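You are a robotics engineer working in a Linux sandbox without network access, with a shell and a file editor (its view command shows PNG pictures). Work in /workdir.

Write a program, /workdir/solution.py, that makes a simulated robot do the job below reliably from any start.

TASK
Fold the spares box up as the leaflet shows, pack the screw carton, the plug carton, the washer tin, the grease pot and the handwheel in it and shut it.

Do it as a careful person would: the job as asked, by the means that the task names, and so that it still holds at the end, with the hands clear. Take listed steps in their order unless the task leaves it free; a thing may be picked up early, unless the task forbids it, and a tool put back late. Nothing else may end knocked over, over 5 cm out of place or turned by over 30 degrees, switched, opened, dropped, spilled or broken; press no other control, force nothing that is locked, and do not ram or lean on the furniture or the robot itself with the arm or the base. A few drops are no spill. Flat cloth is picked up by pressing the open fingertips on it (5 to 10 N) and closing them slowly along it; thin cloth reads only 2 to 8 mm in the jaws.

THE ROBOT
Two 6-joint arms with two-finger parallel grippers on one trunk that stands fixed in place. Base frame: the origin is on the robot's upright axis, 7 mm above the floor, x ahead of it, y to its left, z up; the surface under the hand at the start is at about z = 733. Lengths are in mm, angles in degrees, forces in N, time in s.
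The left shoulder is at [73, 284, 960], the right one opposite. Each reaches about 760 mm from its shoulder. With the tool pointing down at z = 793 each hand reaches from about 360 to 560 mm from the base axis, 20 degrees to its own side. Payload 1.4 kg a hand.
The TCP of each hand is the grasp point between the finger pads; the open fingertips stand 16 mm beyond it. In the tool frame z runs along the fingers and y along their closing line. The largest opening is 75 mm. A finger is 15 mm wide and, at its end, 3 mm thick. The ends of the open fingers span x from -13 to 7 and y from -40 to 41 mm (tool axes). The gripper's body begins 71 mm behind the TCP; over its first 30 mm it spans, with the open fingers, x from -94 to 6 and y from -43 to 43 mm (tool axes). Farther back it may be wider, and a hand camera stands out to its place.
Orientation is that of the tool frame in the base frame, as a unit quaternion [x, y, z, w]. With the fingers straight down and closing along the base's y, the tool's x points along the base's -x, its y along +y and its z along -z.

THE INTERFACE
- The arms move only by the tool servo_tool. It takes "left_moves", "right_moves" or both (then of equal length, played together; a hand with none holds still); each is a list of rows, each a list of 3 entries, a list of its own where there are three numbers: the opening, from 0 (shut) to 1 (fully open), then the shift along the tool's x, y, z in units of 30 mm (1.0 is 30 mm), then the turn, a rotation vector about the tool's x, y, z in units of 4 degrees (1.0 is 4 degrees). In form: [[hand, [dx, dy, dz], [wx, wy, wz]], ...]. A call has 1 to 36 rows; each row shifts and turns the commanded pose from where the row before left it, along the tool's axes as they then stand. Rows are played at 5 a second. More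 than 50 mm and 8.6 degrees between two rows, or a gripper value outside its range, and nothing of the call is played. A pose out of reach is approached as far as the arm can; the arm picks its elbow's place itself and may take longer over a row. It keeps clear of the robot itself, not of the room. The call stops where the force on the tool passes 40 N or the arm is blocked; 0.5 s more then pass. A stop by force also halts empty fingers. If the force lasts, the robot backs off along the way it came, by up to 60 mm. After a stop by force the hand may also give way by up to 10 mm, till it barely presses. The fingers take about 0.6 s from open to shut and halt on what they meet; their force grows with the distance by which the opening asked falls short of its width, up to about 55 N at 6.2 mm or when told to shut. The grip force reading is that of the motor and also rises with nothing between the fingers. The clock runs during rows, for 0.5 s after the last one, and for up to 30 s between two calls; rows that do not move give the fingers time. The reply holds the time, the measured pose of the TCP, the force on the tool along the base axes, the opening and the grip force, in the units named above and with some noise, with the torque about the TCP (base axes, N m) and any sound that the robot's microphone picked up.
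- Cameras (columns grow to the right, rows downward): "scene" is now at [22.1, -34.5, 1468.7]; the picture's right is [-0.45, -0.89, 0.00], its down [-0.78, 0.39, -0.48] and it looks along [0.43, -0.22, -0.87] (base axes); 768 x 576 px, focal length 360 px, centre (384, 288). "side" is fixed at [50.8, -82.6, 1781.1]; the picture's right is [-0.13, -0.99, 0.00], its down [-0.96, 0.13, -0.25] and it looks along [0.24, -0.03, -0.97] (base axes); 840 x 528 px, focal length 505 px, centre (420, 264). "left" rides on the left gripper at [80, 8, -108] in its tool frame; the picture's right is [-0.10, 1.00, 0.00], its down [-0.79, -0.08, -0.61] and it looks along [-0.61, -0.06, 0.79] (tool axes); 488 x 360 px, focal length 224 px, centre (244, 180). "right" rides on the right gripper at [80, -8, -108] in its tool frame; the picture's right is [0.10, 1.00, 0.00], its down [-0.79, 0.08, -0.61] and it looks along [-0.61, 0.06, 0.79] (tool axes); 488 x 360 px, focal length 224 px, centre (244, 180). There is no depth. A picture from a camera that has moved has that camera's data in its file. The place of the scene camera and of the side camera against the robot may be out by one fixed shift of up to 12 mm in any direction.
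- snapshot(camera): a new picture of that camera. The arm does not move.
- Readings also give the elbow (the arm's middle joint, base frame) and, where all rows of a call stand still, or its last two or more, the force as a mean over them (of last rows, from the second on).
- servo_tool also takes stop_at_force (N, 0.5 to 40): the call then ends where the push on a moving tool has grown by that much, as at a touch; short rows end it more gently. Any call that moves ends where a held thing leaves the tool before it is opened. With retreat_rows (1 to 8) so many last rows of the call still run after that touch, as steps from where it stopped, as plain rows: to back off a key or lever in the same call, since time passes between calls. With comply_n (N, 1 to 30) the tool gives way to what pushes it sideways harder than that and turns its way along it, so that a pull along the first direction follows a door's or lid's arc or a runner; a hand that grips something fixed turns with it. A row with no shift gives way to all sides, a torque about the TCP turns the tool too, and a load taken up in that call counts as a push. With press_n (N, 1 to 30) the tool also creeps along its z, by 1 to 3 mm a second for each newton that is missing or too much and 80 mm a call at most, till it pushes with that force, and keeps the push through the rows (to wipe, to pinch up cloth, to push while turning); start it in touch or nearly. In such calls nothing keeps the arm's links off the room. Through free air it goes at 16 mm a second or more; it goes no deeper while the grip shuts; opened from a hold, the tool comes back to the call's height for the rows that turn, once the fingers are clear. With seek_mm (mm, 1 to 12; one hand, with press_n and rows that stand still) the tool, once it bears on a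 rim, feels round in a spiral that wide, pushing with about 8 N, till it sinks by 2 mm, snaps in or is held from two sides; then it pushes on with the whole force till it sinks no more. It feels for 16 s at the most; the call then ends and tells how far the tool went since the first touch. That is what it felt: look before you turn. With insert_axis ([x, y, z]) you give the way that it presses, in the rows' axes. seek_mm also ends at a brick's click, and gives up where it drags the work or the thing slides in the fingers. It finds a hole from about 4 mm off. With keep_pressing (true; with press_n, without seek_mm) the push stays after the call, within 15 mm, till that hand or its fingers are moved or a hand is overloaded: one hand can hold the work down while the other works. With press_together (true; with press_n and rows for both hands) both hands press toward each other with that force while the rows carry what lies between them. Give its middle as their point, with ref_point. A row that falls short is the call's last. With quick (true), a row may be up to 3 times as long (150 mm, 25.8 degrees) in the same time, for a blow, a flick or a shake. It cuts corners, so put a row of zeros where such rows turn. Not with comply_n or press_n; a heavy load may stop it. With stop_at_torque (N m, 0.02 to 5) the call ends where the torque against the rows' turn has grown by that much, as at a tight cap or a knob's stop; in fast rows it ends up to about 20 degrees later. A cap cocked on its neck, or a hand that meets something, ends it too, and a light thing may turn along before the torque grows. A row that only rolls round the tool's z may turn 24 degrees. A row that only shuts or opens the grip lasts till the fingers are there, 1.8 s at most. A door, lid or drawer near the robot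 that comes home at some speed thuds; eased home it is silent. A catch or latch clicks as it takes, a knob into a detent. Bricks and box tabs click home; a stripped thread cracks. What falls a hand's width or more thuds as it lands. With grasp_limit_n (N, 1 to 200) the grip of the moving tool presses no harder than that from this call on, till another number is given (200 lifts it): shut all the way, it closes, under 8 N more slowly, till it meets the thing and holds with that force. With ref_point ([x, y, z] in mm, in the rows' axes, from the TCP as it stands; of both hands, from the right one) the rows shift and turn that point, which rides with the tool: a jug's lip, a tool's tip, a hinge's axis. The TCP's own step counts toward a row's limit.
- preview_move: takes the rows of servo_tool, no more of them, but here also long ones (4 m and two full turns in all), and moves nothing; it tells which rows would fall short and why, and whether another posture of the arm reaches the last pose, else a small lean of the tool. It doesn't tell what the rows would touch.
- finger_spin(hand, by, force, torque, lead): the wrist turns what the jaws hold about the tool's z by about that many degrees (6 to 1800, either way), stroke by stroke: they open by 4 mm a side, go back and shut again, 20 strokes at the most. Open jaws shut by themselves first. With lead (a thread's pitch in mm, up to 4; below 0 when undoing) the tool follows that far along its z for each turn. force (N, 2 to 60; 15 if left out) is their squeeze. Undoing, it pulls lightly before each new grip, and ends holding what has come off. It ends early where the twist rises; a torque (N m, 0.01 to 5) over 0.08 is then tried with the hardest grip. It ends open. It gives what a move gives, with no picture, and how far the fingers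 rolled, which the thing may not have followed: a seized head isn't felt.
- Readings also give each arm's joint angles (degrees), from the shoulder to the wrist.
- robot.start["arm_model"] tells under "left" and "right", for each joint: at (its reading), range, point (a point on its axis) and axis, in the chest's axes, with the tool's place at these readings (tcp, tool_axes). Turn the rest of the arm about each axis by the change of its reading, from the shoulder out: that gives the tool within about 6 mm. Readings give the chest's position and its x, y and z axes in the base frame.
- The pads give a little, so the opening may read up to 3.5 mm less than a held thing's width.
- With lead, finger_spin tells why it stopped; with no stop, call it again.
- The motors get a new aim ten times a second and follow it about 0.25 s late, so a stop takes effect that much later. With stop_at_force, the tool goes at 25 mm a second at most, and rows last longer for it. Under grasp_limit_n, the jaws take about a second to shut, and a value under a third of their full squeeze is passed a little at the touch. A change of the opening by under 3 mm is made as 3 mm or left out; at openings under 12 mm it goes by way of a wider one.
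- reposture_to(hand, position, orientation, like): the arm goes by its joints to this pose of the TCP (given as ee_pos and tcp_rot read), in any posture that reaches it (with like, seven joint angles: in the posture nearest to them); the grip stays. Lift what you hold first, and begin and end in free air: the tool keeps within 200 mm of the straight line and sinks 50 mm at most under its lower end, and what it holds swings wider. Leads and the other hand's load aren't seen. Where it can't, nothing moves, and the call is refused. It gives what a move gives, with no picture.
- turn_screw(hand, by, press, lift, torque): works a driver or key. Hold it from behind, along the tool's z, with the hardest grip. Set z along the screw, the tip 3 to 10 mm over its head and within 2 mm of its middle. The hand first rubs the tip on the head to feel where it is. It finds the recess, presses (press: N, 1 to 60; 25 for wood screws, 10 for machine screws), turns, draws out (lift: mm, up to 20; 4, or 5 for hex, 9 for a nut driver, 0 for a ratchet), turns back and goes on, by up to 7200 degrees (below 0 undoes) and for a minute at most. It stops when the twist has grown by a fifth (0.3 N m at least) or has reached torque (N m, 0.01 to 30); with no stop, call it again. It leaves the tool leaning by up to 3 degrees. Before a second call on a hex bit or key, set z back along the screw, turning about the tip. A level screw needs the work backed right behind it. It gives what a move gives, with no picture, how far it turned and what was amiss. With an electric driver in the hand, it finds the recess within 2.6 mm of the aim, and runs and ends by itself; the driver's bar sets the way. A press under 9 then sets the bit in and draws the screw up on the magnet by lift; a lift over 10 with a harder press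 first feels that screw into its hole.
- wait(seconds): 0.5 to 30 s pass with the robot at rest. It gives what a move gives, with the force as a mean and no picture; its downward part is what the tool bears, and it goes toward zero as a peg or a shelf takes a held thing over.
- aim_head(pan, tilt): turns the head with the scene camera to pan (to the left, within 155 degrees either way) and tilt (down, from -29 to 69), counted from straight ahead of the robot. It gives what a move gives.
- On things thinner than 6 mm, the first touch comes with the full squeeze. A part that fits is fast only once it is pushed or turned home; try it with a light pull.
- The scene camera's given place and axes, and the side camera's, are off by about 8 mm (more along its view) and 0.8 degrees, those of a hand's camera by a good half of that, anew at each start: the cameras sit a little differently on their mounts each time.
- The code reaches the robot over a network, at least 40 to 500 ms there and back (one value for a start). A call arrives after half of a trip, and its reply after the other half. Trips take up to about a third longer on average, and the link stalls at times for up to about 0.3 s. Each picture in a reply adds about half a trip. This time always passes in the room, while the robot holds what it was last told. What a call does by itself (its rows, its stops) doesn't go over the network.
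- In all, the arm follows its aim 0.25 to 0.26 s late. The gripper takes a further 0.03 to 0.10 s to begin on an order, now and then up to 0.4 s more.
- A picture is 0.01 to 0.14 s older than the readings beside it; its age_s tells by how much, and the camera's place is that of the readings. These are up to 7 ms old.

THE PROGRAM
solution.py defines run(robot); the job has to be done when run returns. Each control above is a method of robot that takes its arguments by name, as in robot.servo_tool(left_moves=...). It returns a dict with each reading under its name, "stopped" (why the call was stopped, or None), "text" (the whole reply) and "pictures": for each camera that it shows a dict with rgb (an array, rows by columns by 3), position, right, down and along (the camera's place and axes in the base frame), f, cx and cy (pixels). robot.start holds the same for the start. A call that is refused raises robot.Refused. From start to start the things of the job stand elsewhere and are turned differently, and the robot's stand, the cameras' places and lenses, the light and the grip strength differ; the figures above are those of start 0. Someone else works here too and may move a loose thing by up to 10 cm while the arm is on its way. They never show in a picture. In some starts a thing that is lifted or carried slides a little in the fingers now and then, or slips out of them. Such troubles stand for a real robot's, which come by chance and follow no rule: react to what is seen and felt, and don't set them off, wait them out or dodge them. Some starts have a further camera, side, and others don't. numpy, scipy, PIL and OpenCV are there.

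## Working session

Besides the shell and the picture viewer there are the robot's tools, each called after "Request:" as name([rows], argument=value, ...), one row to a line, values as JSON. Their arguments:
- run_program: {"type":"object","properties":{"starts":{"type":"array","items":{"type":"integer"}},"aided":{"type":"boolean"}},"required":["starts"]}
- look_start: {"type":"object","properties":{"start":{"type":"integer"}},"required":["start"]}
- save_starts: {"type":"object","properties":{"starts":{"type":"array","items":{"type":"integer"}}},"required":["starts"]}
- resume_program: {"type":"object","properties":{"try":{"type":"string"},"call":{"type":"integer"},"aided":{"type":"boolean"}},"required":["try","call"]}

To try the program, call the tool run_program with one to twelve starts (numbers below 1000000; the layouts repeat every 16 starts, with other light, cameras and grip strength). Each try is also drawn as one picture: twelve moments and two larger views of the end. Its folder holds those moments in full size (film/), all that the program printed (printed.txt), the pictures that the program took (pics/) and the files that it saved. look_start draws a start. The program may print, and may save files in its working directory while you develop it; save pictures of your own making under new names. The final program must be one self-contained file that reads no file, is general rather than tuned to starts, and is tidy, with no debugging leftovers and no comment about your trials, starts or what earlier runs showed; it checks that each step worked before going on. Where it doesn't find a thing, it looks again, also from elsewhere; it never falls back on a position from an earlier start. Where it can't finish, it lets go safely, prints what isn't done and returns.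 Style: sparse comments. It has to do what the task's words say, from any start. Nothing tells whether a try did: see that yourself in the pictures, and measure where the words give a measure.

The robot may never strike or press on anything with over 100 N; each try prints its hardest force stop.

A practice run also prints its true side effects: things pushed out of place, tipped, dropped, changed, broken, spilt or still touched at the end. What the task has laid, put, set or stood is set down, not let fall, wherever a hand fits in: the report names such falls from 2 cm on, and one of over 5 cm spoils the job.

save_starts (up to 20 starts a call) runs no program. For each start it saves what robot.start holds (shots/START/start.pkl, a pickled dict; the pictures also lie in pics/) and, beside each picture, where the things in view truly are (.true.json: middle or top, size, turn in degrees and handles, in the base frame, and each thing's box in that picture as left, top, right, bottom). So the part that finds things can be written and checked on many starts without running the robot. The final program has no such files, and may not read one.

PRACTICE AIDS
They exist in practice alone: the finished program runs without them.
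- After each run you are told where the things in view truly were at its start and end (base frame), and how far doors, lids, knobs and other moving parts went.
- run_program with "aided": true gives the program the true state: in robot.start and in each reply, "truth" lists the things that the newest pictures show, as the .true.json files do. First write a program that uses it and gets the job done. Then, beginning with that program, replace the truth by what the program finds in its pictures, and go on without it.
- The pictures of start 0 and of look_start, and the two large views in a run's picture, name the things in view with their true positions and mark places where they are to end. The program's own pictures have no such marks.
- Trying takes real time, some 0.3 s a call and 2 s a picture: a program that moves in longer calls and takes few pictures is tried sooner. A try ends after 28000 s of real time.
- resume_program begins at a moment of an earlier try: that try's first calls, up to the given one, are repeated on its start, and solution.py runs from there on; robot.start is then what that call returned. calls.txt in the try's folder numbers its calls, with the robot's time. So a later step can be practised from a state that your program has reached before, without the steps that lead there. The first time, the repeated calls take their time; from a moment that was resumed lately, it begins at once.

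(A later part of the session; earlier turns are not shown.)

```bash
cd /workdir/src; cat g_pack.py h_lid.py i_run.py x_practice.py mk.sh
```

```text
# ---------------------------------------------------------------- packing

SLOTS = {"screw carton": (-44, -28), "plug carton": (46, -28), "washer tin": (-56, 42), "grease pot": (3, 50), "handwheel": (62, 44)}


def grasps(rig, name, pitches, skews, rolls=(0,), shifts=(0,)):
    """The ways to set the open fingers round a spare, each with the yaw and the width that it then has in them."""
    spare, options = rig.spares[name], []
    ways = product(range(0, 360, 15), (0,), (0,)) if spare.round else product(range(0, 360, 90), skews, shifts)
    for (side, skew, shift), pitch, roll in product(ways, pitches, rolls):
        length, width = np.roll(spare.size[:2], side // 90)
        width, height = spare.hub or (width, 0)
        R, steep = rot(Z, spare.yaw + side + skew) @ rot(X, roll) @ DOWN @ rot(Y, -pitch), max(pitch - 31, 0)
        fits = min(width + abs(skew) * 0.6, np.hypot(length, width)) < 68 and width * abs(R[2, 1]) < 9
        if fits and abs(shift) <= max(length / 2 - 10 - abs(skew) * width / 100, 0):
            p = spare.foot + shift * heading(spare.yaw + side) + max(height + abs(R[2, 1]) * width / 2, 3 * (pitch - 52)) * Z
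            down = Step(p, R, min(1.35 * width + 11 + abs(skew) / 2, OPEN), lowest(R), speed=45)
            over = down.but(p=p + 60 * Z - R[:, 2] * (16 + steep * np.array([6, 6, 1])), R=R @ rot(Y, steep))
            cost = (pitch / 18) ** 2 + (roll / 5) ** 2 + (abs(skew) + abs(shift)) / 2 + width / 3
            options += [Option(hand, [over, down], cost, (spare.yaw + skew, width)) for hand in HANDS]
    return rig.rate(options, ("bench", "walls", "base", name))


def transfers(rig, name, goals):
    """The ways to lift a spare to one of these places, the best first."""
    spare, options = rig.spares[name], []
    for grasp, goal, turn in product(grasps(rig, name, (-12, 0, 12, 22, 31), (-12, 0, 12))[:60], goals, range(90, 450, 30 if spare.round or len(goals) > 1 else 180)):
        (over, down), (yaw, width) = grasp.steps, grasp.way
        there = down.shifted(goal - spare.foot, R=rot(Z, rig.box.yaw + turn - yaw) @ down.R, width=width + 14)
        options.append(Option(grasp.hand, [over, there.shifted(72 * Z), there], -grasp.merit, down))
    return [option for option in rig.rate(options, ("bench", "base", name)) if option.merit > -60]


def stretch(p):
    return np.hypot(p[..., 0] - 60, np.abs(p[..., 1]) - 300)


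def draws(rig, name):
    """The ways to slide a spare nearer to the robot and away from what is round it, the best first."""
    spare = rig.spares[name]
    things = rig.walls + rig.box.blocks(["base"]) + [other.block() for other in rig.spares.values() if other is not spare]
    goals = np.array([spare.foot + far * heading(way) for far in (40, 80, 120) for way in range(0, 360, 15)])
    gaps = block_gaps(np.linspace(spare.foot, goals, 9) + 10 * Z, spare.size[0] / 2, things)
    clear = (gaps.min(0) >= np.minimum(gaps[0], 12)) & (rig.inland(goals) > 70)
    costs = np.maximum(stretch(goals), 450) / 4 - block_gaps(goals, 90, rig.walls) / 4 - np.minimum(gaps[-1], 40) / 2
    options, pinches = [], grasps(rig, name, (0, 20, 32, 41, 47, 52, 56), range(-48, 49, 12), (-22, -11, 0, 11, 22), (-16, -8, 0, 8, 16))
    for grasp, k in product(pinches[:30], np.flatnonzero(clear)):
        over, down = grasp.steps
        there = down.but(p=down.p + goals[k] - spare.foot)
        options.append(Option(grasp.hand, [over, there.but(p=there.p + 60 * Z), there], costs[k] - grasp.merit, down))
    return rig.rate(options, ("bench", "walls", "base", name))


def shift(rig, name, plan, lifted):
    """Returns whether the spare stayed in the fingers all the way."""
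    arm, spare, (over, above, there), down = rig.arms[plan.hand], rig.spares[name], plan.steps, plan.way
    rig.move(arm.name, [down])
    down = down.but(push=np.clip(0.15 * (down.p - arm.reached(down)), -2, 2) - 2 * Z)
    rig.move(arm.name, [down, down.but(width=0, hold=7)], 30 if spare.hub else 14)
    try:
        for step in [over, above.but(speed=110)] * lifted + [there.but(push=-1.5 * Z * lifted, hold=1)]:
            if arm.opening > 10:
                rig.move(arm.name, [step.but(width=0)])
    except Failed:
        rig.move(arm.name, [step.but(width=0) for step in [above, over, down] * lifted])
        raise
    held, (p, R) = arm.opening > 10, arm.pose(arm.aim, down.at)
    rig.move(arm.name, [there.but(p=p, R=R, hold=4), there.but(p=p + max(above.p[2] - p[2], 0) * Z, R=R)])
    spare.foot = spare.foot + held * (there.p - down.p)
    return held


def deliver(rig, name, goals):
    """Gets a spare to one of these places, sliding it nearer first if it can't be lifted from where it is."""
    eyes, spare, seen_by = rig.eyes, rig.spares[name], None
    for _ in range(24):
        lifts, before = transfers(rig, name, goals), spare.foot
        plan = max(lifts or draws(rig, name), key=lambda option: option.merit + 12 * (option.hand == seen_by), default=None)
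        if not plan:
            break
        rig.make_way(plan.hand, plan.steps)
        rig.travel(plan.hand, plan.steps[0])
        if not seen_by:
            if not eyes.spot(name, eyes.glance(plan.hand), 260):
                log('unseen')
                eyes.search(name)
            elif np.linalg.norm(spare.foot - before) < 25:
                seen_by = plan.hand
            log(f'look{plan.hand[0]}', round(np.linalg.norm(spare.foot - before)))
            continue
        eyes.confirm()
        seen_by, held = None, shift(rig, name, plan, bool(lifts))
        if not (held and eyes.spot(name, eyes.glance(plan.hand), 60)):
            log('unseen')
            eyes.search(name)
        log('held' if held else 'LOST', 'lift' if lifts else 'draw', np.linalg.norm(goals - spare.foot, axis=1).min().round())
        if held and np.linalg.norm(goals - spare.foot, axis=1).min() < 16:
            return
    raise Failed(f"the {name} could not be moved")


def clear_way(rig, goal):
    """Sets the spares aside that would be in the way of the box."""
    poses = np.linspace([*rig.box.centre, rig.box.yaw], [*goal.centre, goal.yaw], 11)[1:]
    spots = np.array([(x, y, goal.centre[2]) for x, y in product(range(250, 650, 15), range(-520, 150, 15))])
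    spots = spots[(rig.inland(spots) > 50) & (stretch(spots) < 570)]
    for name, spare in rig.spares.items():
        if leeway(rig.box, poses, spare.foot).min() < spare.radius + 8:
            others = [other.block() for other in rig.spares.values() if other is not spare]
            gaps = [leeway(rig.box, poses[:, None], spots).min(0) - spare.radius, block_gaps(spots, spare.radius, others), block_gaps(spots, 70, rig.walls)]
            log('aside', name)
            deliver(rig, name, spots[np.argsort(np.abs(stretch(spots) - 400) / 20 - np.min(gaps, 0))[:30:3]])


def stow(rig):
    """From now on the spares go where the box goes."""
    box = rig.box
    rig.packed = [((middle - box.centre) @ box.axes, box.axes.T @ axes, half) for middle, axes, half in map(Spare.block, rig.spares.values())]
    rig.spares.clear()


def pack_all(rig):
    def ways(box):
        turns = [box.axes @ leaning(yaw) @ rot(Y, -pitch) for yaw, pitch in product((0, 90, 180, 270), (0, 15))]
        return [([Option(hand, [Step(box.at(*slot, 40), R, 0) for slot in SLOTS.values()]) for R in turns], ALL_CARD)]

    hand = HANDS[int(sum(spare.foot[1] for spare in rig.spares.values()) < 0)]
    log_start(rig, 'pack')
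    arrange(rig, ways)
    for _ in range(10):
        outside = [name for name, spare in rig.spares.items() if not rig.box.holds(spare.foot)]
        if not outside:
            return stow(rig)
        name = min(outside, key=lambda name: stretch(rig.spares[name].foot))
        log('|', name)
        try:
            deliver(rig, name, [rig.box.at(*SLOTS[name], CARD)])
        except Failed as failure:
            log('FAILED', failure)
            rig.let_go()
            rig.eyes.track()
            rig.eyes.search(name)
    raise Failed("not packed: " + ", ".join(outside))


# ---------------------------------------------------------------- the lid

FREE_SPOTS = [(0, -35), (-15, -45), (15, -45), (-60, 5), (60, 5), (-55, -40), (55, -40)]


def swung(box, angle):
    """The box with its lid so far from flat. The lid's own crease only gives once the back wall stands."""
    wall = min(angle - max(0.12 * angle, box.angles["lid"]), 88)
    return box.folded({"back wall": wall, "lid": angle - wall})


def swing(box):
    return box.angles["back wall"] + box.angles["lid"]


def lid_sweeps(box):
    return [swung(box, angle).angles for angle in (8, 16, 24, 34, 50, 70, 90) if angle > swing(box)]


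def hoist_lid(rig, name):
    """Lifts the lid by its flap till the back wall's crease has given, and lowers it to where it rests."""
    def steps(way, angles=(12, 25, 40, 55, 72, 55, 40)):
        first, *rest = (pinch(swung(rig.box, angle), "lid flap", way, 84 - angle).but(speed=50) for angle in (swing(rig.box), *angles))
        last = pinch(swung(rig.box, 20), "lid flap", way, 78)
        a, b = pinch(rig.box, "lid flap", way).but(R=first.R, width=44), last.but(width=36, hold=3)
        return [a.shifted(55 * Z), a, first.but(hold=6), *rest, last, b, b.shifted(55 * Z, hold=0)]

    def ways(box):
        return [each_way(lambda way: steps(way, (40, 72)), (-40, 0, 40))], (*presses(box, FREE_SPOTS, 14), swung(box, 72).angles)

    with working(rig, ways, lid_sweeps(rig.box)) as (hand, way):
        rig.move(hand, steps(way), 25)
        rig.box = rig.box.folded({name: 20})


def push_steps(box, way, count):
    """Shut fingers come down behind the lid and push it on round its creases."""
    (x, R), steps = way, []
    for angle in np.linspace(swing(box), 122, count):
        o, M = swung(box, angle).pose("lid")
        p = o + M @ (x, 313, 0) - 30 * Z if angle < 90 else o + M @ (x, 283, 0)
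        steps.append(Step(p + np.interp(angle, (100, 150), (7, 0)) * box.axes[:, 1], box.axes @ R, 0, lowest(R)))
    behind = steps[0].shifted(22 * box.axes[:, 1])
    return [behind.shifted(100 * Z), behind, *steps]


def crease_lid(rig, name):
    def ways(box):
        options = []
        for x, yaw, pitch, roll in product((-50, 0, 50), range(0, 360, 30), (-20, 0), (-25, 0, 25)):
            R = rot(X, pitch) @ rot(Y, roll) @ leaning(yaw)
            if R[1, 0] < 0.1:
                options += [Option(hand, push_steps(box, (x, R), 3), abs(x) / 25 + abs(roll) / 10, (x, R)) for hand in HANDS]
        return [options], (*presses(box, FREE_SPOTS, 14), swung(box, 118).angles)

    with working(rig, ways, lid_sweeps(rig.box)) as (hand, way):
        steps = push_steps(rig.box, way, 9)
        rig.move(hand, steps + steps[-2:3:-1] + [steps[4].shifted(25 * rig.box.axes[:, 1])])
        rig.box = rig.box.folded({"back wall": 40, name: 10})


def on_lid(box, way, angle, radius, roll, **more):
    """The rear fingertip on the lid, while the front one hangs before the flap."""
    lid = swung(box, angle)
    return Hinge(box, "back wall", way).step(Hinge(lid, "lid", way).point(lid.angles["lid"], radius), roll, OPEN, **more)


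def lowering_steps(box, way, count):
    steps = [on_lid(box, way, angle, np.interp(angle, (60, 100), (173, 149)), np.interp(angle, (110, 155), (0, -8)))
             .shifted(-Z * np.interp(angle, (60, 100), (30, 0))) for angle in np.linspace(min(swing(box), 140), 155, count)]
    behind = steps[0].shifted(20 * box.axes[:, 1])
    return [behind.shifted(90 * Z), behind, *steps]


def tucking_steps(box, way):
    """The front finger takes the flap past the inner wall and rolls up out of the way; the rear one presses the lid home."""
    return [on_lid(box, way, angle, radius, roll, push=box.axes @ (0, back, -down), speed=20) for angle, radius, roll, back, down in (
        (155, 122, -8, 0, 1), (155, 108, -8, 4, 1), (155, 96, -7, 7, 3), (163, 96, 1, 7, 2), (170, 96, 8, 6, 2),
        (170, 114, 8, -1, 1), (173, 118, 0, -1, 2), (181, 122, -10, 0, 5))]


def backings(box):
    """The ways to put shut fingers behind the back wall, so that the box cannot slide."""
    options, back = [], box.axes[:, 1]
    for x, yaw, pitch, roll in product((-50, 0, 50), range(0, 360, 30), (0, -17, -34), (-25, 0, 25)):
        R = rot(X, pitch) @ rot(Y, roll) @ leaning(yaw)
        overhang = (np.vstack([FINGER_TAPER, FINGER_TAPER * (1, -1, 1)]) @ -R[1]).max()
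        touch = Step(box.at(x, 101 + 30 * max(overhang, 0), 22), box.axes @ R, 0, speed=30)
        beside = touch.shifted(14 * back)
        steps = [beside.shifted(70 * Z), beside, touch.but(push=-6 * back), touch.but(push=-back)]
        options += [Option(hand, steps, abs(roll) / 10 + 8 * max(overhang, 0)) for hand in HANDS]
    return options, ("back wall", "lid"), swung(box, 155).angles


def shut_lid(rig, name):
    def ways(box):
        options = each_way(lambda way: lowering_steps(box, way, 3) + tucking_steps(box, way)[1::2], (-30, 0, 30))
        for option in options:
            option.alone = 4
        return (options, ALL_CARD, {"back wall": 0, name: 0}), backings(box)

    work, hold = arrange(rig, ways, lid_sweeps(rig.box))
    hand, steps = work.hand, tucking_steps(rig.box, work.way)
    approach(rig, hand, work.steps)
    lowering = lowering_steps(rig.box, work.way, 10)
    for part in (lowering[:-3], *zip(lowering[-3:])):
        rig.move(hand, part)
        log('lag', (rig.arms[hand].reached(part[-1]) - part[-1].p).round())
        if rig.arms[hand].reached(part[-1])[2] > part[-1].p[2] + 15:
            raise Failed("the lid does not come down")
    rig.box = swung(rig.box, 155)
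    rig.travel(hold.hand, hold.steps[0])
    rig.move(hold.hand, hold.steps[1::2])
    rig.hold = hold
    save(rig, 'near')
    rig.guide(hand, steps, 3, (3, 0, 7))
    rig.hold = None
    rig.move(hold.hand, hold.steps[1::-1])
    rig.move(hand, [steps[-1].but(push=-14 * Z, hold=3), steps[-1].but(push=0 * Z), steps[-1].shifted(140 * Z, push=0 * Z, speed=60)])
    rig.box = swung(rig.box, 182)


# ---------------------------------------------------------------- the job

JOB = [
    ("find the things", lambda rig: rig.eyes.survey()),
    ("fold the sides up", fold_sides),
    *((f"turn the {ear} in", fold, ear, 72, turn_in) for ear in EARS),
    ("raise the front wall", fold, "wall top", 12, raise_front),
    ("lock the front wall", fold, "inner wall", 80, lock_front),
    ("pack the spares", pack_all),
    ("fold the lid flap", fold, "lid flap", 58, turn_up),
    *((f"fold the {wing}", fold, wing, 85, turn_up) for wing in WINGS),
    ("raise the back wall", fold, "back wall", 10, hoist_lid),
    ("crease the lid", fold, "lid", 4, crease_lid),
    ("shut the lid", fold, "lid", 86, shut_lid),
]


def run(robot):
    rig = Rig(robot)
    for done, (_, step, *details) in enumerate(JOB):
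        try:
            step(rig, *details)
        except (Failed, robot.Refused) as failure:
            rig.let_go()
            print(f"Stopped, as {failure}. Still to do:", "; ".join(what for what, *_ in JOB[done:]))
            return
    print("The box is folded, packed and shut.")

np.set_printoptions(precision=1, suppress=True, linewidth=200)
import pickle, os, time, traceback
WATCH, DATA, T0 = (), [], time.time()


class Spy:
    """Passes calls on, keeps the truth and the numbers of the calls."""
    def __init__(s, robot): s.robot, s.start, s.Refused, s.n, s.T, s.fresh, s.last = robot, robot.start, robot.Refused, 0, {}, {}, None
    def __getattr__(s, name):
        def call(**k):
            s.n += 1; s.last = r = getattr(s.robot, name)(**k)
            if name == 'snapshot':
                for t in r.get('truth', []): k = t['name'].replace('spares box ', ''); s.T[k] = t; s.fresh[k] = s.n
            if r.get('stopped'): log(f'[{s.n} STOP {r["stopped"][:70]}]')
            for line in r['text'].split('\n'):
                if 'heard' in line.lower(): log(f'[{s.n}{line[6:60]}]')
            return r
        return call


LOG = open('log.txt', 'w') if os.path.basename(os.getcwd()) not in ('src', 'dev') else open('/tmp/log.txt', 'w')
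LOUD = False


def log(*a):
    print(*a, end=' ', file=LOG, flush=True)
    if LOUD: print(*a, end=' ')


def short(k): return ''.join(w[0] for w in k.split())


def save(rig, tag):
    eyes = rig.eyes
    S = dict(arms=rig.arms, box=rig.box, bench=rig.bench, walls=rig.walls), {k: (s.foot, s.yaw) for k, s in rig.spares.items()}, dict(tracker=eyes.tracker, casts=eyes.casts, mounts=eyes.mounts)
    def flat(o):
        if isinstance(o, dict): return {k: flat(v) for k, v in o.items()}
        if isinstance(o, (Arm, Box, Tracker, Build)): return {'__c': type(o).__name__, **flat(vars(o))}
        return o
    pickle.dump([flat(x) for x in S], open(f'{rig.robot.n}.pkl', 'wb')); log(f'<{tag}@{rig.robot.n}>')


def log_start(rig, name): log(f'\n{time.time() - T0:.0f}s'); save(rig, short(name))


def log_end(rig, name):
    T, b = rig.robot.T, rig.box; t = T.get('spares box')
    if t: log('=>', (b.centre - t['centre'])[:2].round(), round(b.yaw - t['yaw']), ' '.join(f"{short(k)}{T[k]['now']:.0f}/{a:.0f}" for k, a in b.angles.items() if k in T and (k == name or abs(T[k]['now'] - a) > 3.5 and rig.robot.fresh[k] > rig.robot.n - 12)))


def log_gauge(eyes, names, views, scanned):
    rig = eyes.rig; T = rig.robot.T
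    log('g', ','.join(f"{T[k]['now'] if k in T else np.nan:.0f}/{scanned.angles[k]:.0f}/{rig.box.angles[k]:.0f}" for k in names))
    pickle.dump((names, {k: t['now'] for k, t in T.items() if 'now' in t}, (rig.box.centre, rig.box.yaw, rig.box.angles), [(v.camera, v.picture, v.cast, vars(eyes.tracker.lens(v)), v.arms) for v in views]), open(f'g{rig.robot.n}.pkl', 'wb'))


def log_place(value, goal, promise): log(f'place {value:.0f}->{promise:.0f}', goal and f'{goal.centre[0]:.0f},{goal.centre[1]:.0f},{goal.yaw:.0f}')


def log_plan(rig, work, hold, value):
    log(f'plan{value:.0f}', work.hand[0], work.way if isinstance(work.way, tuple) and len(work.way) == 3 else '', '%.0f,%.0f' % tuple(((hold.steps[1].p - rig.box.centre) @ rig.box.axes)[:2]) if hold else '')


def peek(rig, *names, cams=('left', 'right', 'scene')):
    n = rig.robot.n
    for c in cams:
        rig.robot.snapshot(camera=c)
        if names and all(rig.robot.fresh.get(k, 0) > n for k in names): break
    return [rig.robot.T[k]['now'] if rig.robot.fresh.get(k, 0) > n else None for k in names]


def log_step(rig, hand, step, off):
    if WATCH: log('\n', peek(rig, *WATCH, cams=(hand, 'scene', OTHER[hand])), 'off', (off @ rig.box.axes).round(), 'P', (step.push @ rig.box.axes).round(), rig.robot.T['spares box']['centre'][:2])


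def begin(robot, state=None):
    if 't' not in robot.start: robot.start = robot.wait(seconds=0.5)
    rig = Rig(Spy(robot)); eyes = rig.eyes
    if state:
        def un(o):
            if not isinstance(o, dict): return o
            d = {k: un(v) for k, v in o.items()}
            if '__c' not in d: return d
            c = globals()[d.pop('__c')]
            if c is Box: return Box(d['centre'], d['yaw'], d['angles'])
            x = c.__new__(c); vars(x).update(d); return x
        import base64, zlib
        a, s, e = map(un, pickle.loads(zlib.decompress(base64.b85decode(state)))); vars(rig).update(a); vars(eyes).update(e)
        rig.robot.n = FIRST_CALL
        for k, sp in spares().items():
            if k in s: sp.foot, sp.yaw = s[k]; rig.spares[k] = sp
        if robot.start['t'] > 1:
            for h, a in rig.arms.items():
                q = a.q; a.read(robot.start)
                if np.abs(a.q - q).max() > 1:
                    print('RESYNC', h, a.q - q); a.rebase(a.q); p, R = frames(h, a.q)[2:]
                    a.read(rig.robot.reposture_to(hand=h, position=list(p), orientation=list(Rot.from_matrix(R).as_quat())))
    return rig


def job(rig, a=0, b=None):
    # 0 sides, 1-4 ears, 5 raise, 6 lock, 7 pack, 8 flap, 9-10 wings, 11 hoist, 12 crease, 13 shut
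    for k, (_, f, *args) in list(enumerate(JOB[1:]))[a:b]:
        log(f'#{k}'); f(rig, *args)
    log('\nEND'); save(rig, 'end')


def run(robot):
    rig = begin(robot, STATE)
    try:
        if not STATE: rig.eyes.survey()
        main(rig)
    except Exception as e:
        save(rig, 'err'); text = 'ERR', repr(e), [f'{f.name}:{f.lineno}' for f in traceback.extract_tb(e.__traceback__)][2:]
        log(*text); print(*text)
# usage: mk.sh 'body of main' [RUN/CALL.pkl [call]]
cd /workdir/src; cat a_kin.py b_box.py c_rig.py d_see.py e_plan.py f_fold.py g_pack.py h_lid.py i_run.py x_practice.py > ../solution.py
if [ -f "$1" ]; then cat $1 >> ../solution.py; else printf '\n\ndef main(rig):\n    global LOUD, WATCH; %s\n' "$1" >> ../solution.py; fi
python3 -c "
import sys,zlib,base64,glob
if len(sys.argv)>1:
    r,n=sys.argv[1].split('/'); f=glob.glob(f'/workdir/runs/{r}*/{n}.pkl')[0]
    print('STATE =',repr(base64.b85encode(zlib.compress(open(f,'rb').read())))); print('FIRST_CALL =',sys.argv[2] if len(sys.argv)>2 else n)
else: print('STATE = None')" $2 $3 >> ../solution.py
python3 -m py_compile ../solution.py; rm -rf ../__pycache__
```

```bash
cd /workdir/src; sed -n 1,300p d_see.py
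```

```text
# ---------------------------------------------------------------- seeing

BENCH_HEIGHT = 740.0
MOUNTS = {"left": ((79.7, 8.1, -108.1), (-0.4974, -0.5472, 1.6015)), "right": ((80.7, -8.3, -107.3), (-0.5342, -0.4841, 1.4144))}
FINGER_OUTLINE = np.array([(9.8, 19, -48), (6, 7.5, -10.5), (6, 2.7, 16), (6, 0, 16), (-7, 0, 16), (-40, -0.3, -34)])


def rim_samples():
    """Points along the edges of each panel, the way out of the panel there, and whether that edge is a cut one."""
    rows = []
    for index, (_, _, _, flat) in enumerate(PANELS.values()):
        for a, b in zip(flat, np.roll(flat, -1, 0)):
            out = unit(np.cross(b - a, Z))
            out *= np.sign(out @ (a - flat.mean(0)))
            for point in np.linspace(a, b, 2 * int(np.linalg.norm(b - a) / 7) + 1)[1::2]:
                cut = all(cv2.pointPolygonTest(np.float32(other[3][:, :2]), tuple((point + out)[:2]), False) < 0 for other in PANELS.values())
                rows.append((index, point, out, cut))
    return [np.array(column) for column in zip(*rows)]


RIM_PANEL, RIM_POINT, RIM_OUT, RIM_CUT = rim_samples()
RIM_EDGE = np.cumsum(np.r_[0, (np.diff(RIM_PANEL) != 0) | (np.abs(np.diff(RIM_OUT, axis=0)).max(1) > 0.01)])


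def rim(box):
    """The rim's points in the room, with the ways out and the panels' normals."""
    shifts, turns = (np.array(part)[RIM_PANEL] for part in zip(*map(box.pose, PANELS)))
    return shifts + np.einsum("nij,nj->ni", turns, RIM_POINT), np.einsum("nij,nj->ni", turns, RIM_OUT), turns[..., 2]


class Lens:
    def __init__(self, place, axes, f, centre):
        self.place, self.axes, self.f, self.centre = place, axes, f, centre

    def pixels(self, points):
        seen = (points - self.place) @ self.axes
        return np.clip(seen[..., :2] * self.f / np.maximum(seen[..., 2:], 1.0), -2e4, 2e4) + self.centre

    def on_level(self, pixels, z):
        rays = (pixels - self.centre) / self.f @ self.axes.T[:2] + self.axes[:, 2]
        return self.place + rays * (z - self.place[2]) / np.minimum(rays[..., 2:], -0.05)

    def edges(self, points, alongs, outs):
        """The pixels of points on edges, and the edges' normals in the picture."""
        at = self.pixels(points)
        normals = unit(self.pixels(points + alongs) - at)[:, ::-1] * (-1, 1)
        return at, normals * np.sign(((self.pixels(points + outs) - at) * normals).sum(1))[:, None]


def sample(image, pixels):
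    return map_coordinates(image, [pixels[..., 1], pixels[..., 0]], np.float32, order=1)


def across(image, at, normals, offsets):
    return sample(image, at[:, None] + normals[:, None] * np.reshape(offsets, (-1, 1)))


class View:
    """A picture with its colours sorted. The green of the bench tells the camera's colour cast."""

    def __init__(self, camera, picture, cast=None):
        self.camera, self.picture = camera, picture
        self.q, self.mount, self.arms = None, None, []
        self.rgb = cv2.GaussianBlur(np.float32(picture["rgb"]), (0, 0), 0.8)
        r, g, b = np.moveaxis(self.rgb, 2, 0)
        warm, golden = (r - g) / (r + g + 8), (g - b) / (g + b + 8)
        bench = (warm < -0.025) & (golden > 0.02)
        if bench.sum() > (500 if cast is None else 5000):
            cast = np.median([warm[bench], golden[bench]], 1) - (-0.095, 0.04)
        self.cast = cast
        self.warm, self.golden = np.subtract([warm, golden], np.reshape((0.02, 0.06) if cast is None else cast, (2, 1, 1)))
        self.ruddy = r - g
        self.card = (np.abs(self.warm - 0.095) < 0.05) & (np.abs(self.golden - 0.135) < 0.08)
        self.green = (self.warm < -0.045) & (self.golden > -0.04)
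        level = np.median(np.r_[g[self.green | self.card], 90])
        self.pale = (np.abs(self.warm + 0.005) < 0.04) & (g > 1.05 * level)
        patches = cv2.connectedComponents(np.uint8(self.rgb.max(2) < 0.6 * level))[1]
        self.dark = ~np.isin(patches, [0, *patches[-1]])
        self.kind = np.float32(self.card) - (self.green | self.pale)
        self.light = np.log(r + 12)
        self.flutes = np.tanh(cv2.GaussianBlur(cv2.morphologyEx(self.light, cv2.MORPH_BLACKHAT, np.ones((7, 7))), (0, 0), 1) / 0.35)

    def lens(self, errors):
        """The errors are the camera's turn, that of its focal length in percent, and those of what carries it."""
        picture = self.picture
        if self.camera == "scene":
            place = picture["position"] + errors[4:]
            axes = turned(errors[:3]) @ Rot.from_matrix(np.transpose([picture[key] for key in ("right", "down", "along")])).as_matrix()
        else:
            p, R = Build(self.camera, errors[4:]).pose(self.q)
            place = p + R @ (MOUNTS[self.camera][0] + self.mount)
            axes = R @ turned(errors[:3]) @ Rot.from_rotvec(MOUNTS[self.camera][1]).as_matrix()
        return Lens(place, axes, picture["f"] * (1 + errors[3] / 100), np.array([picture["cx"], picture["cy"]]) - 0.5)

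    def cover(self, lens, box):
        mask = np.zeros(self.card.shape, np.uint8)
        for name in PANELS:
            cv2.fillPoly(mask, [np.int32(lens.pixels(box.outline(name)).round())], 1)
        return mask

    def misfit(self, lens, box):
        """The share of bare bench where the box should be."""
        inside = cv2.erode(self.cover(lens, box), np.ones((5, 5))) > 0
        return self.green[inside].sum() / ((self.green | self.card)[inside].sum() + 1)

    def past_arms(self, lens):
        clear = np.pad(np.ones(np.subtract(self.card.shape, 4), np.uint8), 2)
        for centres, radii in self.arms:
            for pixel, depth, radius in zip(lens.pixels(centres), (centres - lens.place) @ lens.axes[:, 2], radii):
                if depth > 1.5 * radius + 10:
                    cv2.circle(clear, tuple(map(int, pixel)), int(lens.f * (radius + 2) / depth), 0, -1)
        return clear

    def likeness(self, lens, clear, box, names):
        """How well the picture bears out the faces and edges of these panels, and the dark flutes in the cut ones."""
        points, outs, faces = rim(box)
        own = np.isin(RIM_PANEL, [list(PANELS).index(name) for name in names])
        own[own] = ~box.hides(lens.place, points[own] + outs[own])
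        points, outs, faces = points[own], outs[own], faces[own]
        alongs, sights = np.cross(outs, faces), unit(lens.place - points)
        facing, at = (outs * sights).sum(1) > 0, lens.pixels(points)
        weight = np.minimum(np.linalg.norm(lens.pixels(points + 7 * alongs) - at, axis=1), 7) * sample(clear, at)
        score = 2 * (weight * RIM_CUT[own] * facing) @ sample(self.flutes, at)
        for face in (faces, -faces):
            sides = across(self.light, *lens.edges(points + face * CARD / 2, alongs, np.cross(alongs, sights)), (-1, 1))
            steps = np.tanh((sides[:, 1] - sides[:, 0]) / 0.3) * (facing | ((face * sights).sum(1) > 0))
            score += np.abs(np.bincount(RIM_EDGE[own], weight * steps, 1)).sum()
        return score + 0.08 * self.kind[(self.cover(lens, box) & clear) > 0].sum()

    def skyline(self, lens, box):
        """Which of the rim's points lie on the box's outline, with their pixels and normals."""
        points, outs, faces = rim(box)
        alongs = np.cross(outs, faces)
        aside = np.cross(alongs, points - lens.place)
        aside *= np.sign((aside * outs).sum(1))[:, None]
        lift = np.sign((aside * faces).sum(1))[:, None] * CARD / 2
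        at, normals = lens.edges(points + lift * faces, alongs, unit(aside))
        free = across(self.cover(lens, box), at, normals, (2, 5, 8)).max(1) == 0
        free &= (at > 3).all(1) & (at < 2 * lens.centre - 3).all(1)
        return free, at[free], normals[free]

    def card_edges(self, at, normals, reach):
        """How far along each normal the card ends; nan where it doesn't."""
        offsets = np.arange(-reach - 3, reach + 3.1, 0.5)
        kind, ruddy = (across(image, at, normals, offsets) for image in (self.kind, self.ruddy))
        drop = ruddy[:, 4:-8] - ruddy[:, 8:-4]
        score = drop * (kind[:, :-12] > 0.5) * (kind[:, 12:] < -0.5) * (1 - 0.5 * np.abs(offsets[6:-6]) / reach)
        rows, k = np.arange(len(at)), score[:, 1:-1].argmax(1) + 1
        before, peak, after = drop[rows, k - 1], drop[rows, k], drop[rows, k + 1]
        found = (score[rows, k] > 3) & (peak >= np.maximum(before, after))
        return np.where(found, offsets[k + 6] + 0.25 * (before - after) / np.minimum(before - 2 * peak + after, -1e-6), np.nan)


def mount_error(view):
    """How far a hand's camera sits from its nominal place, from the outline of the open fingers."""
    corners = FINGER_OUTLINE + Y * OPEN / 2
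    points, alongs = [], []
    for side, (a, b, count) in product((1, -1), zip(corners, corners[1:], (12, 8, 3, 3, 12))):
        points += list(np.linspace(a, b, count + 2)[1:-1] * (1, side, 1))
        alongs += [unit(b - a) * (side, 1, side)] * count
    points, picture = np.array(points), view.picture
    place, turn = MOUNTS[view.camera]
    lens = Lens(place, Rot.from_rotvec(turn).as_matrix(), picture["f"], np.array([picture["cx"], picture["cy"]]) - 0.5)
    normals = unit(lens.pixels(points + alongs) - lens.pixels(points))[:, ::-1] * (-1, 1)
    slopes = np.gradient(view.rgb[..., :2].max(2))[::-1]

    def contrast(pixels):
        return sum(sample(slope, pixels) * normals[:, k] for k, slope in enumerate(slopes))

    shifts = np.array(list(product(np.arange(-16.5, 17, 1.5), repeat=3)))
    shift = shifts[np.tanh(contrast(lens.pixels(points - shifts[:, None])) / 4).mean(1).argmax()]
    for reach in (4, 2.5, 2):
        tried = lens.pixels(points - shift) + np.multiply.outer(np.arange(-reach, reach + 0.1, 0.25), normals)
        edges = tried[contrast(tried).argmax(0), np.arange(len(points))]
        shift = least_squares(lambda s: ((lens.pixels(points - s) - edges) * normals).sum(1), shift, loss="soft_l1", f_scale=0.4).x
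    return shift


class Tracker:
    """A Kalman filter over the box's place and angles and the errors of the cameras and arms."""

    PARTS = {"place": np.r_[0:4], "angles": np.r_[4:19], "scene": np.r_[19:26], "left": np.r_[26:50], "right": np.r_[50:74]}
    PLAY = np.array([0.1, 0.15, 0.2, 0.4, 0.3, 0.3])
    HAND = np.r_[0.5, 0.5, 0.5, 1, 0.6, 1.5, 1.5, 5, 1.5, 5, PLAY, 12, 6, 6, 0.8, 0.8, 2, 2, 2]

    def __init__(self):
        self.state = np.zeros(74)
        self.spread = np.diag(np.r_[0, 0, 8, 0, 0, np.full(14, 0.4), 0.6, 0.6, 0.6, 1, 6, 6, 8, self.HAND, self.HAND] ** 2)
        self.postures = dict.fromkeys(HANDS, 0.0)

    @staticmethod
    def box_of(state):
        return Box(state[:3], state[3], zip(PANELS, state[4:19]))

    @property
    def box(self):
        return self.box_of(self.state)

    @box.setter
    def box(self, box):
        self.state[:19] = [*box.centre, box.yaw, *box.angles.values()]

    def lens(self, view):
        return view.lens(self.state[self.PARTS[view.camera]])

    def build(self, hand):
        return Build(hand, self.state[self.PARTS[hand][4:]])

    def doubt(self, shift=0.0, turn=0.0, angles=()):
        more = np.r_[shift, shift, 0, turn, [dict(angles).get(name, 0) for name in PANELS]]
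        self.spread[:19, :19] += np.diag(more ** 2)

    def loosen(self, hand, q):
        """What is known of the joints' play fades as the arm moves."""
        kept = np.exp(-np.linalg.norm(q - self.postures[hand]) / 60)
        play = self.PARTS[hand][10:16]
        self.state[play] *= kept
        self.spread[play] *= kept
        self.spread[:, play] *= kept
        self.spread[play, play] += (1 - kept ** 2) * self.PLAY ** 2
        self.postures[hand] = q

    def update(self, view):
        """Fits the box's outline to a picture. Returns how many points of it agree."""
        def outline(state):
            return view.lens(state[self.PARTS[view.camera]]).pixels(rim(self.box_of(state))[0])

        if view.camera in HANDS:
            self.loosen(view.camera, view.q)
        state, first = self.state, outline(self.state)
        slopes = np.zeros((*first.shape, len(state)))
        for k in np.r_[0:19, self.PARTS[view.camera]]:
            slopes[..., k] = (outline(state + 0.05 * np.eye(len(state))[k]) - first) / 0.05
        for reach in (45, 30, 20, 13, 8, 5, 3, 2):
            lens, box = view.lens(state[self.PARTS[view.camera]]), self.box_of(state)
            free, at, normals = view.skyline(lens, box)
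            J = np.einsum("ni,nik->nk", normals, slopes[free])
            unsure = 3 * np.sqrt(np.einsum("nk,nk->n", J @ self.spread, J)) + 4
            if reach > 1.5 * unsure.max(initial=4):
                continue
            off = view.card_edges(at, normals, reach)
            misfit = off + J @ (state - self.state)
            found = np.abs(misfit) < 1.5 * unsure
            J, misfit, left = J[found], misfit[found], off[found]
            for _ in range(6):
                noise = (0.5 + reach / 8) ** 2 * (1 + (4 * left / reach) ** 2) ** (1 if reach > 5 else 2)
                gain = np.linalg.solve(J @ self.spread @ J.T + np.diag(noise), J @ self.spread).T
                left = misfit - J @ gain @ misfit
            state = self.state + gain @ misfit
        agreeing = int((np.abs(left) < 0.8).sum())
        if agreeing < max(10, 0.6 * len(left)):
            return 0
        self.state, self.spread = state, self.spread - gain @ J @ self.spread
        self.spread = (self.spread + self.spread.T) / 2
        return agreeing


class TopView:
    """A picture redrawn from above, as if all of it lay at one height."""

    def __init__(self, view, lens, middle, size, step, yaw=0.0):
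        ticks = np.arange(-size / 2, size / 2 + step / 2, step)
        self.view, self.step = view, step
        self.points = middle + ticks[:, None, None] * heading(yaw + 90) + ticks[:, None] * heading(yaw)
        self.pixels = np.float32(lens.pixels(self.points))

    def of(self, image):
        return cv2.remap(np.float32(image), self.pixels, None, cv2.INTER_LINEAR)

    def stencil(self, polygons, reach):
        n = int(reach / self.step)
        fine = np.zeros((8 * n + 4,) * 2, np.float32)
        for polygon in polygons:
            cv2.fillPoly(fine, [np.int32(polygon[:, :2] * 4 / self.step + 4 * n + 2)], 1)
        return cv2.resize(fine, (2 * n + 1,) * 2, interpolation=cv2.INTER_AREA)

    def best(self, scores):
        k = np.unravel_index(scores.argmax(), scores.shape)
        return scores[k], self.points[k]


def slid(image, stencil):
    return cv2.filter2D(image, -1, stencil, borderType=cv2.BORDER_CONSTANT)


def find_box(view, lens, box):
    """The likeliest places for a box that is folded like this one."""
    plan = TopView(view, lens, np.array([400, 0, box.centre[2]]), 1300, 4)
    card, other = plan.of(view.card), plan.of(view.kind < 0)
    found = []
    for yaw in range(-180, 180, 3):
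        outlines = (lens.pixels(box.moved(box.centre, yaw).outline(name)) for name in PANELS)
        shape = plan.stencil([lens.on_level(pixels, box.centre[2]) - box.centre for pixels in outlines], 440)
        border = cv2.dilate(shape, np.ones((9, 9))) - shape
        found.append((*plan.best(slid(card, shape - 2 * border) - 3 * slid(other, shape)), yaw))
    return [box.moved(centre, yaw) for _, centre, yaw in sorted(found, key=lambda each: -each[0])[:6]]
```

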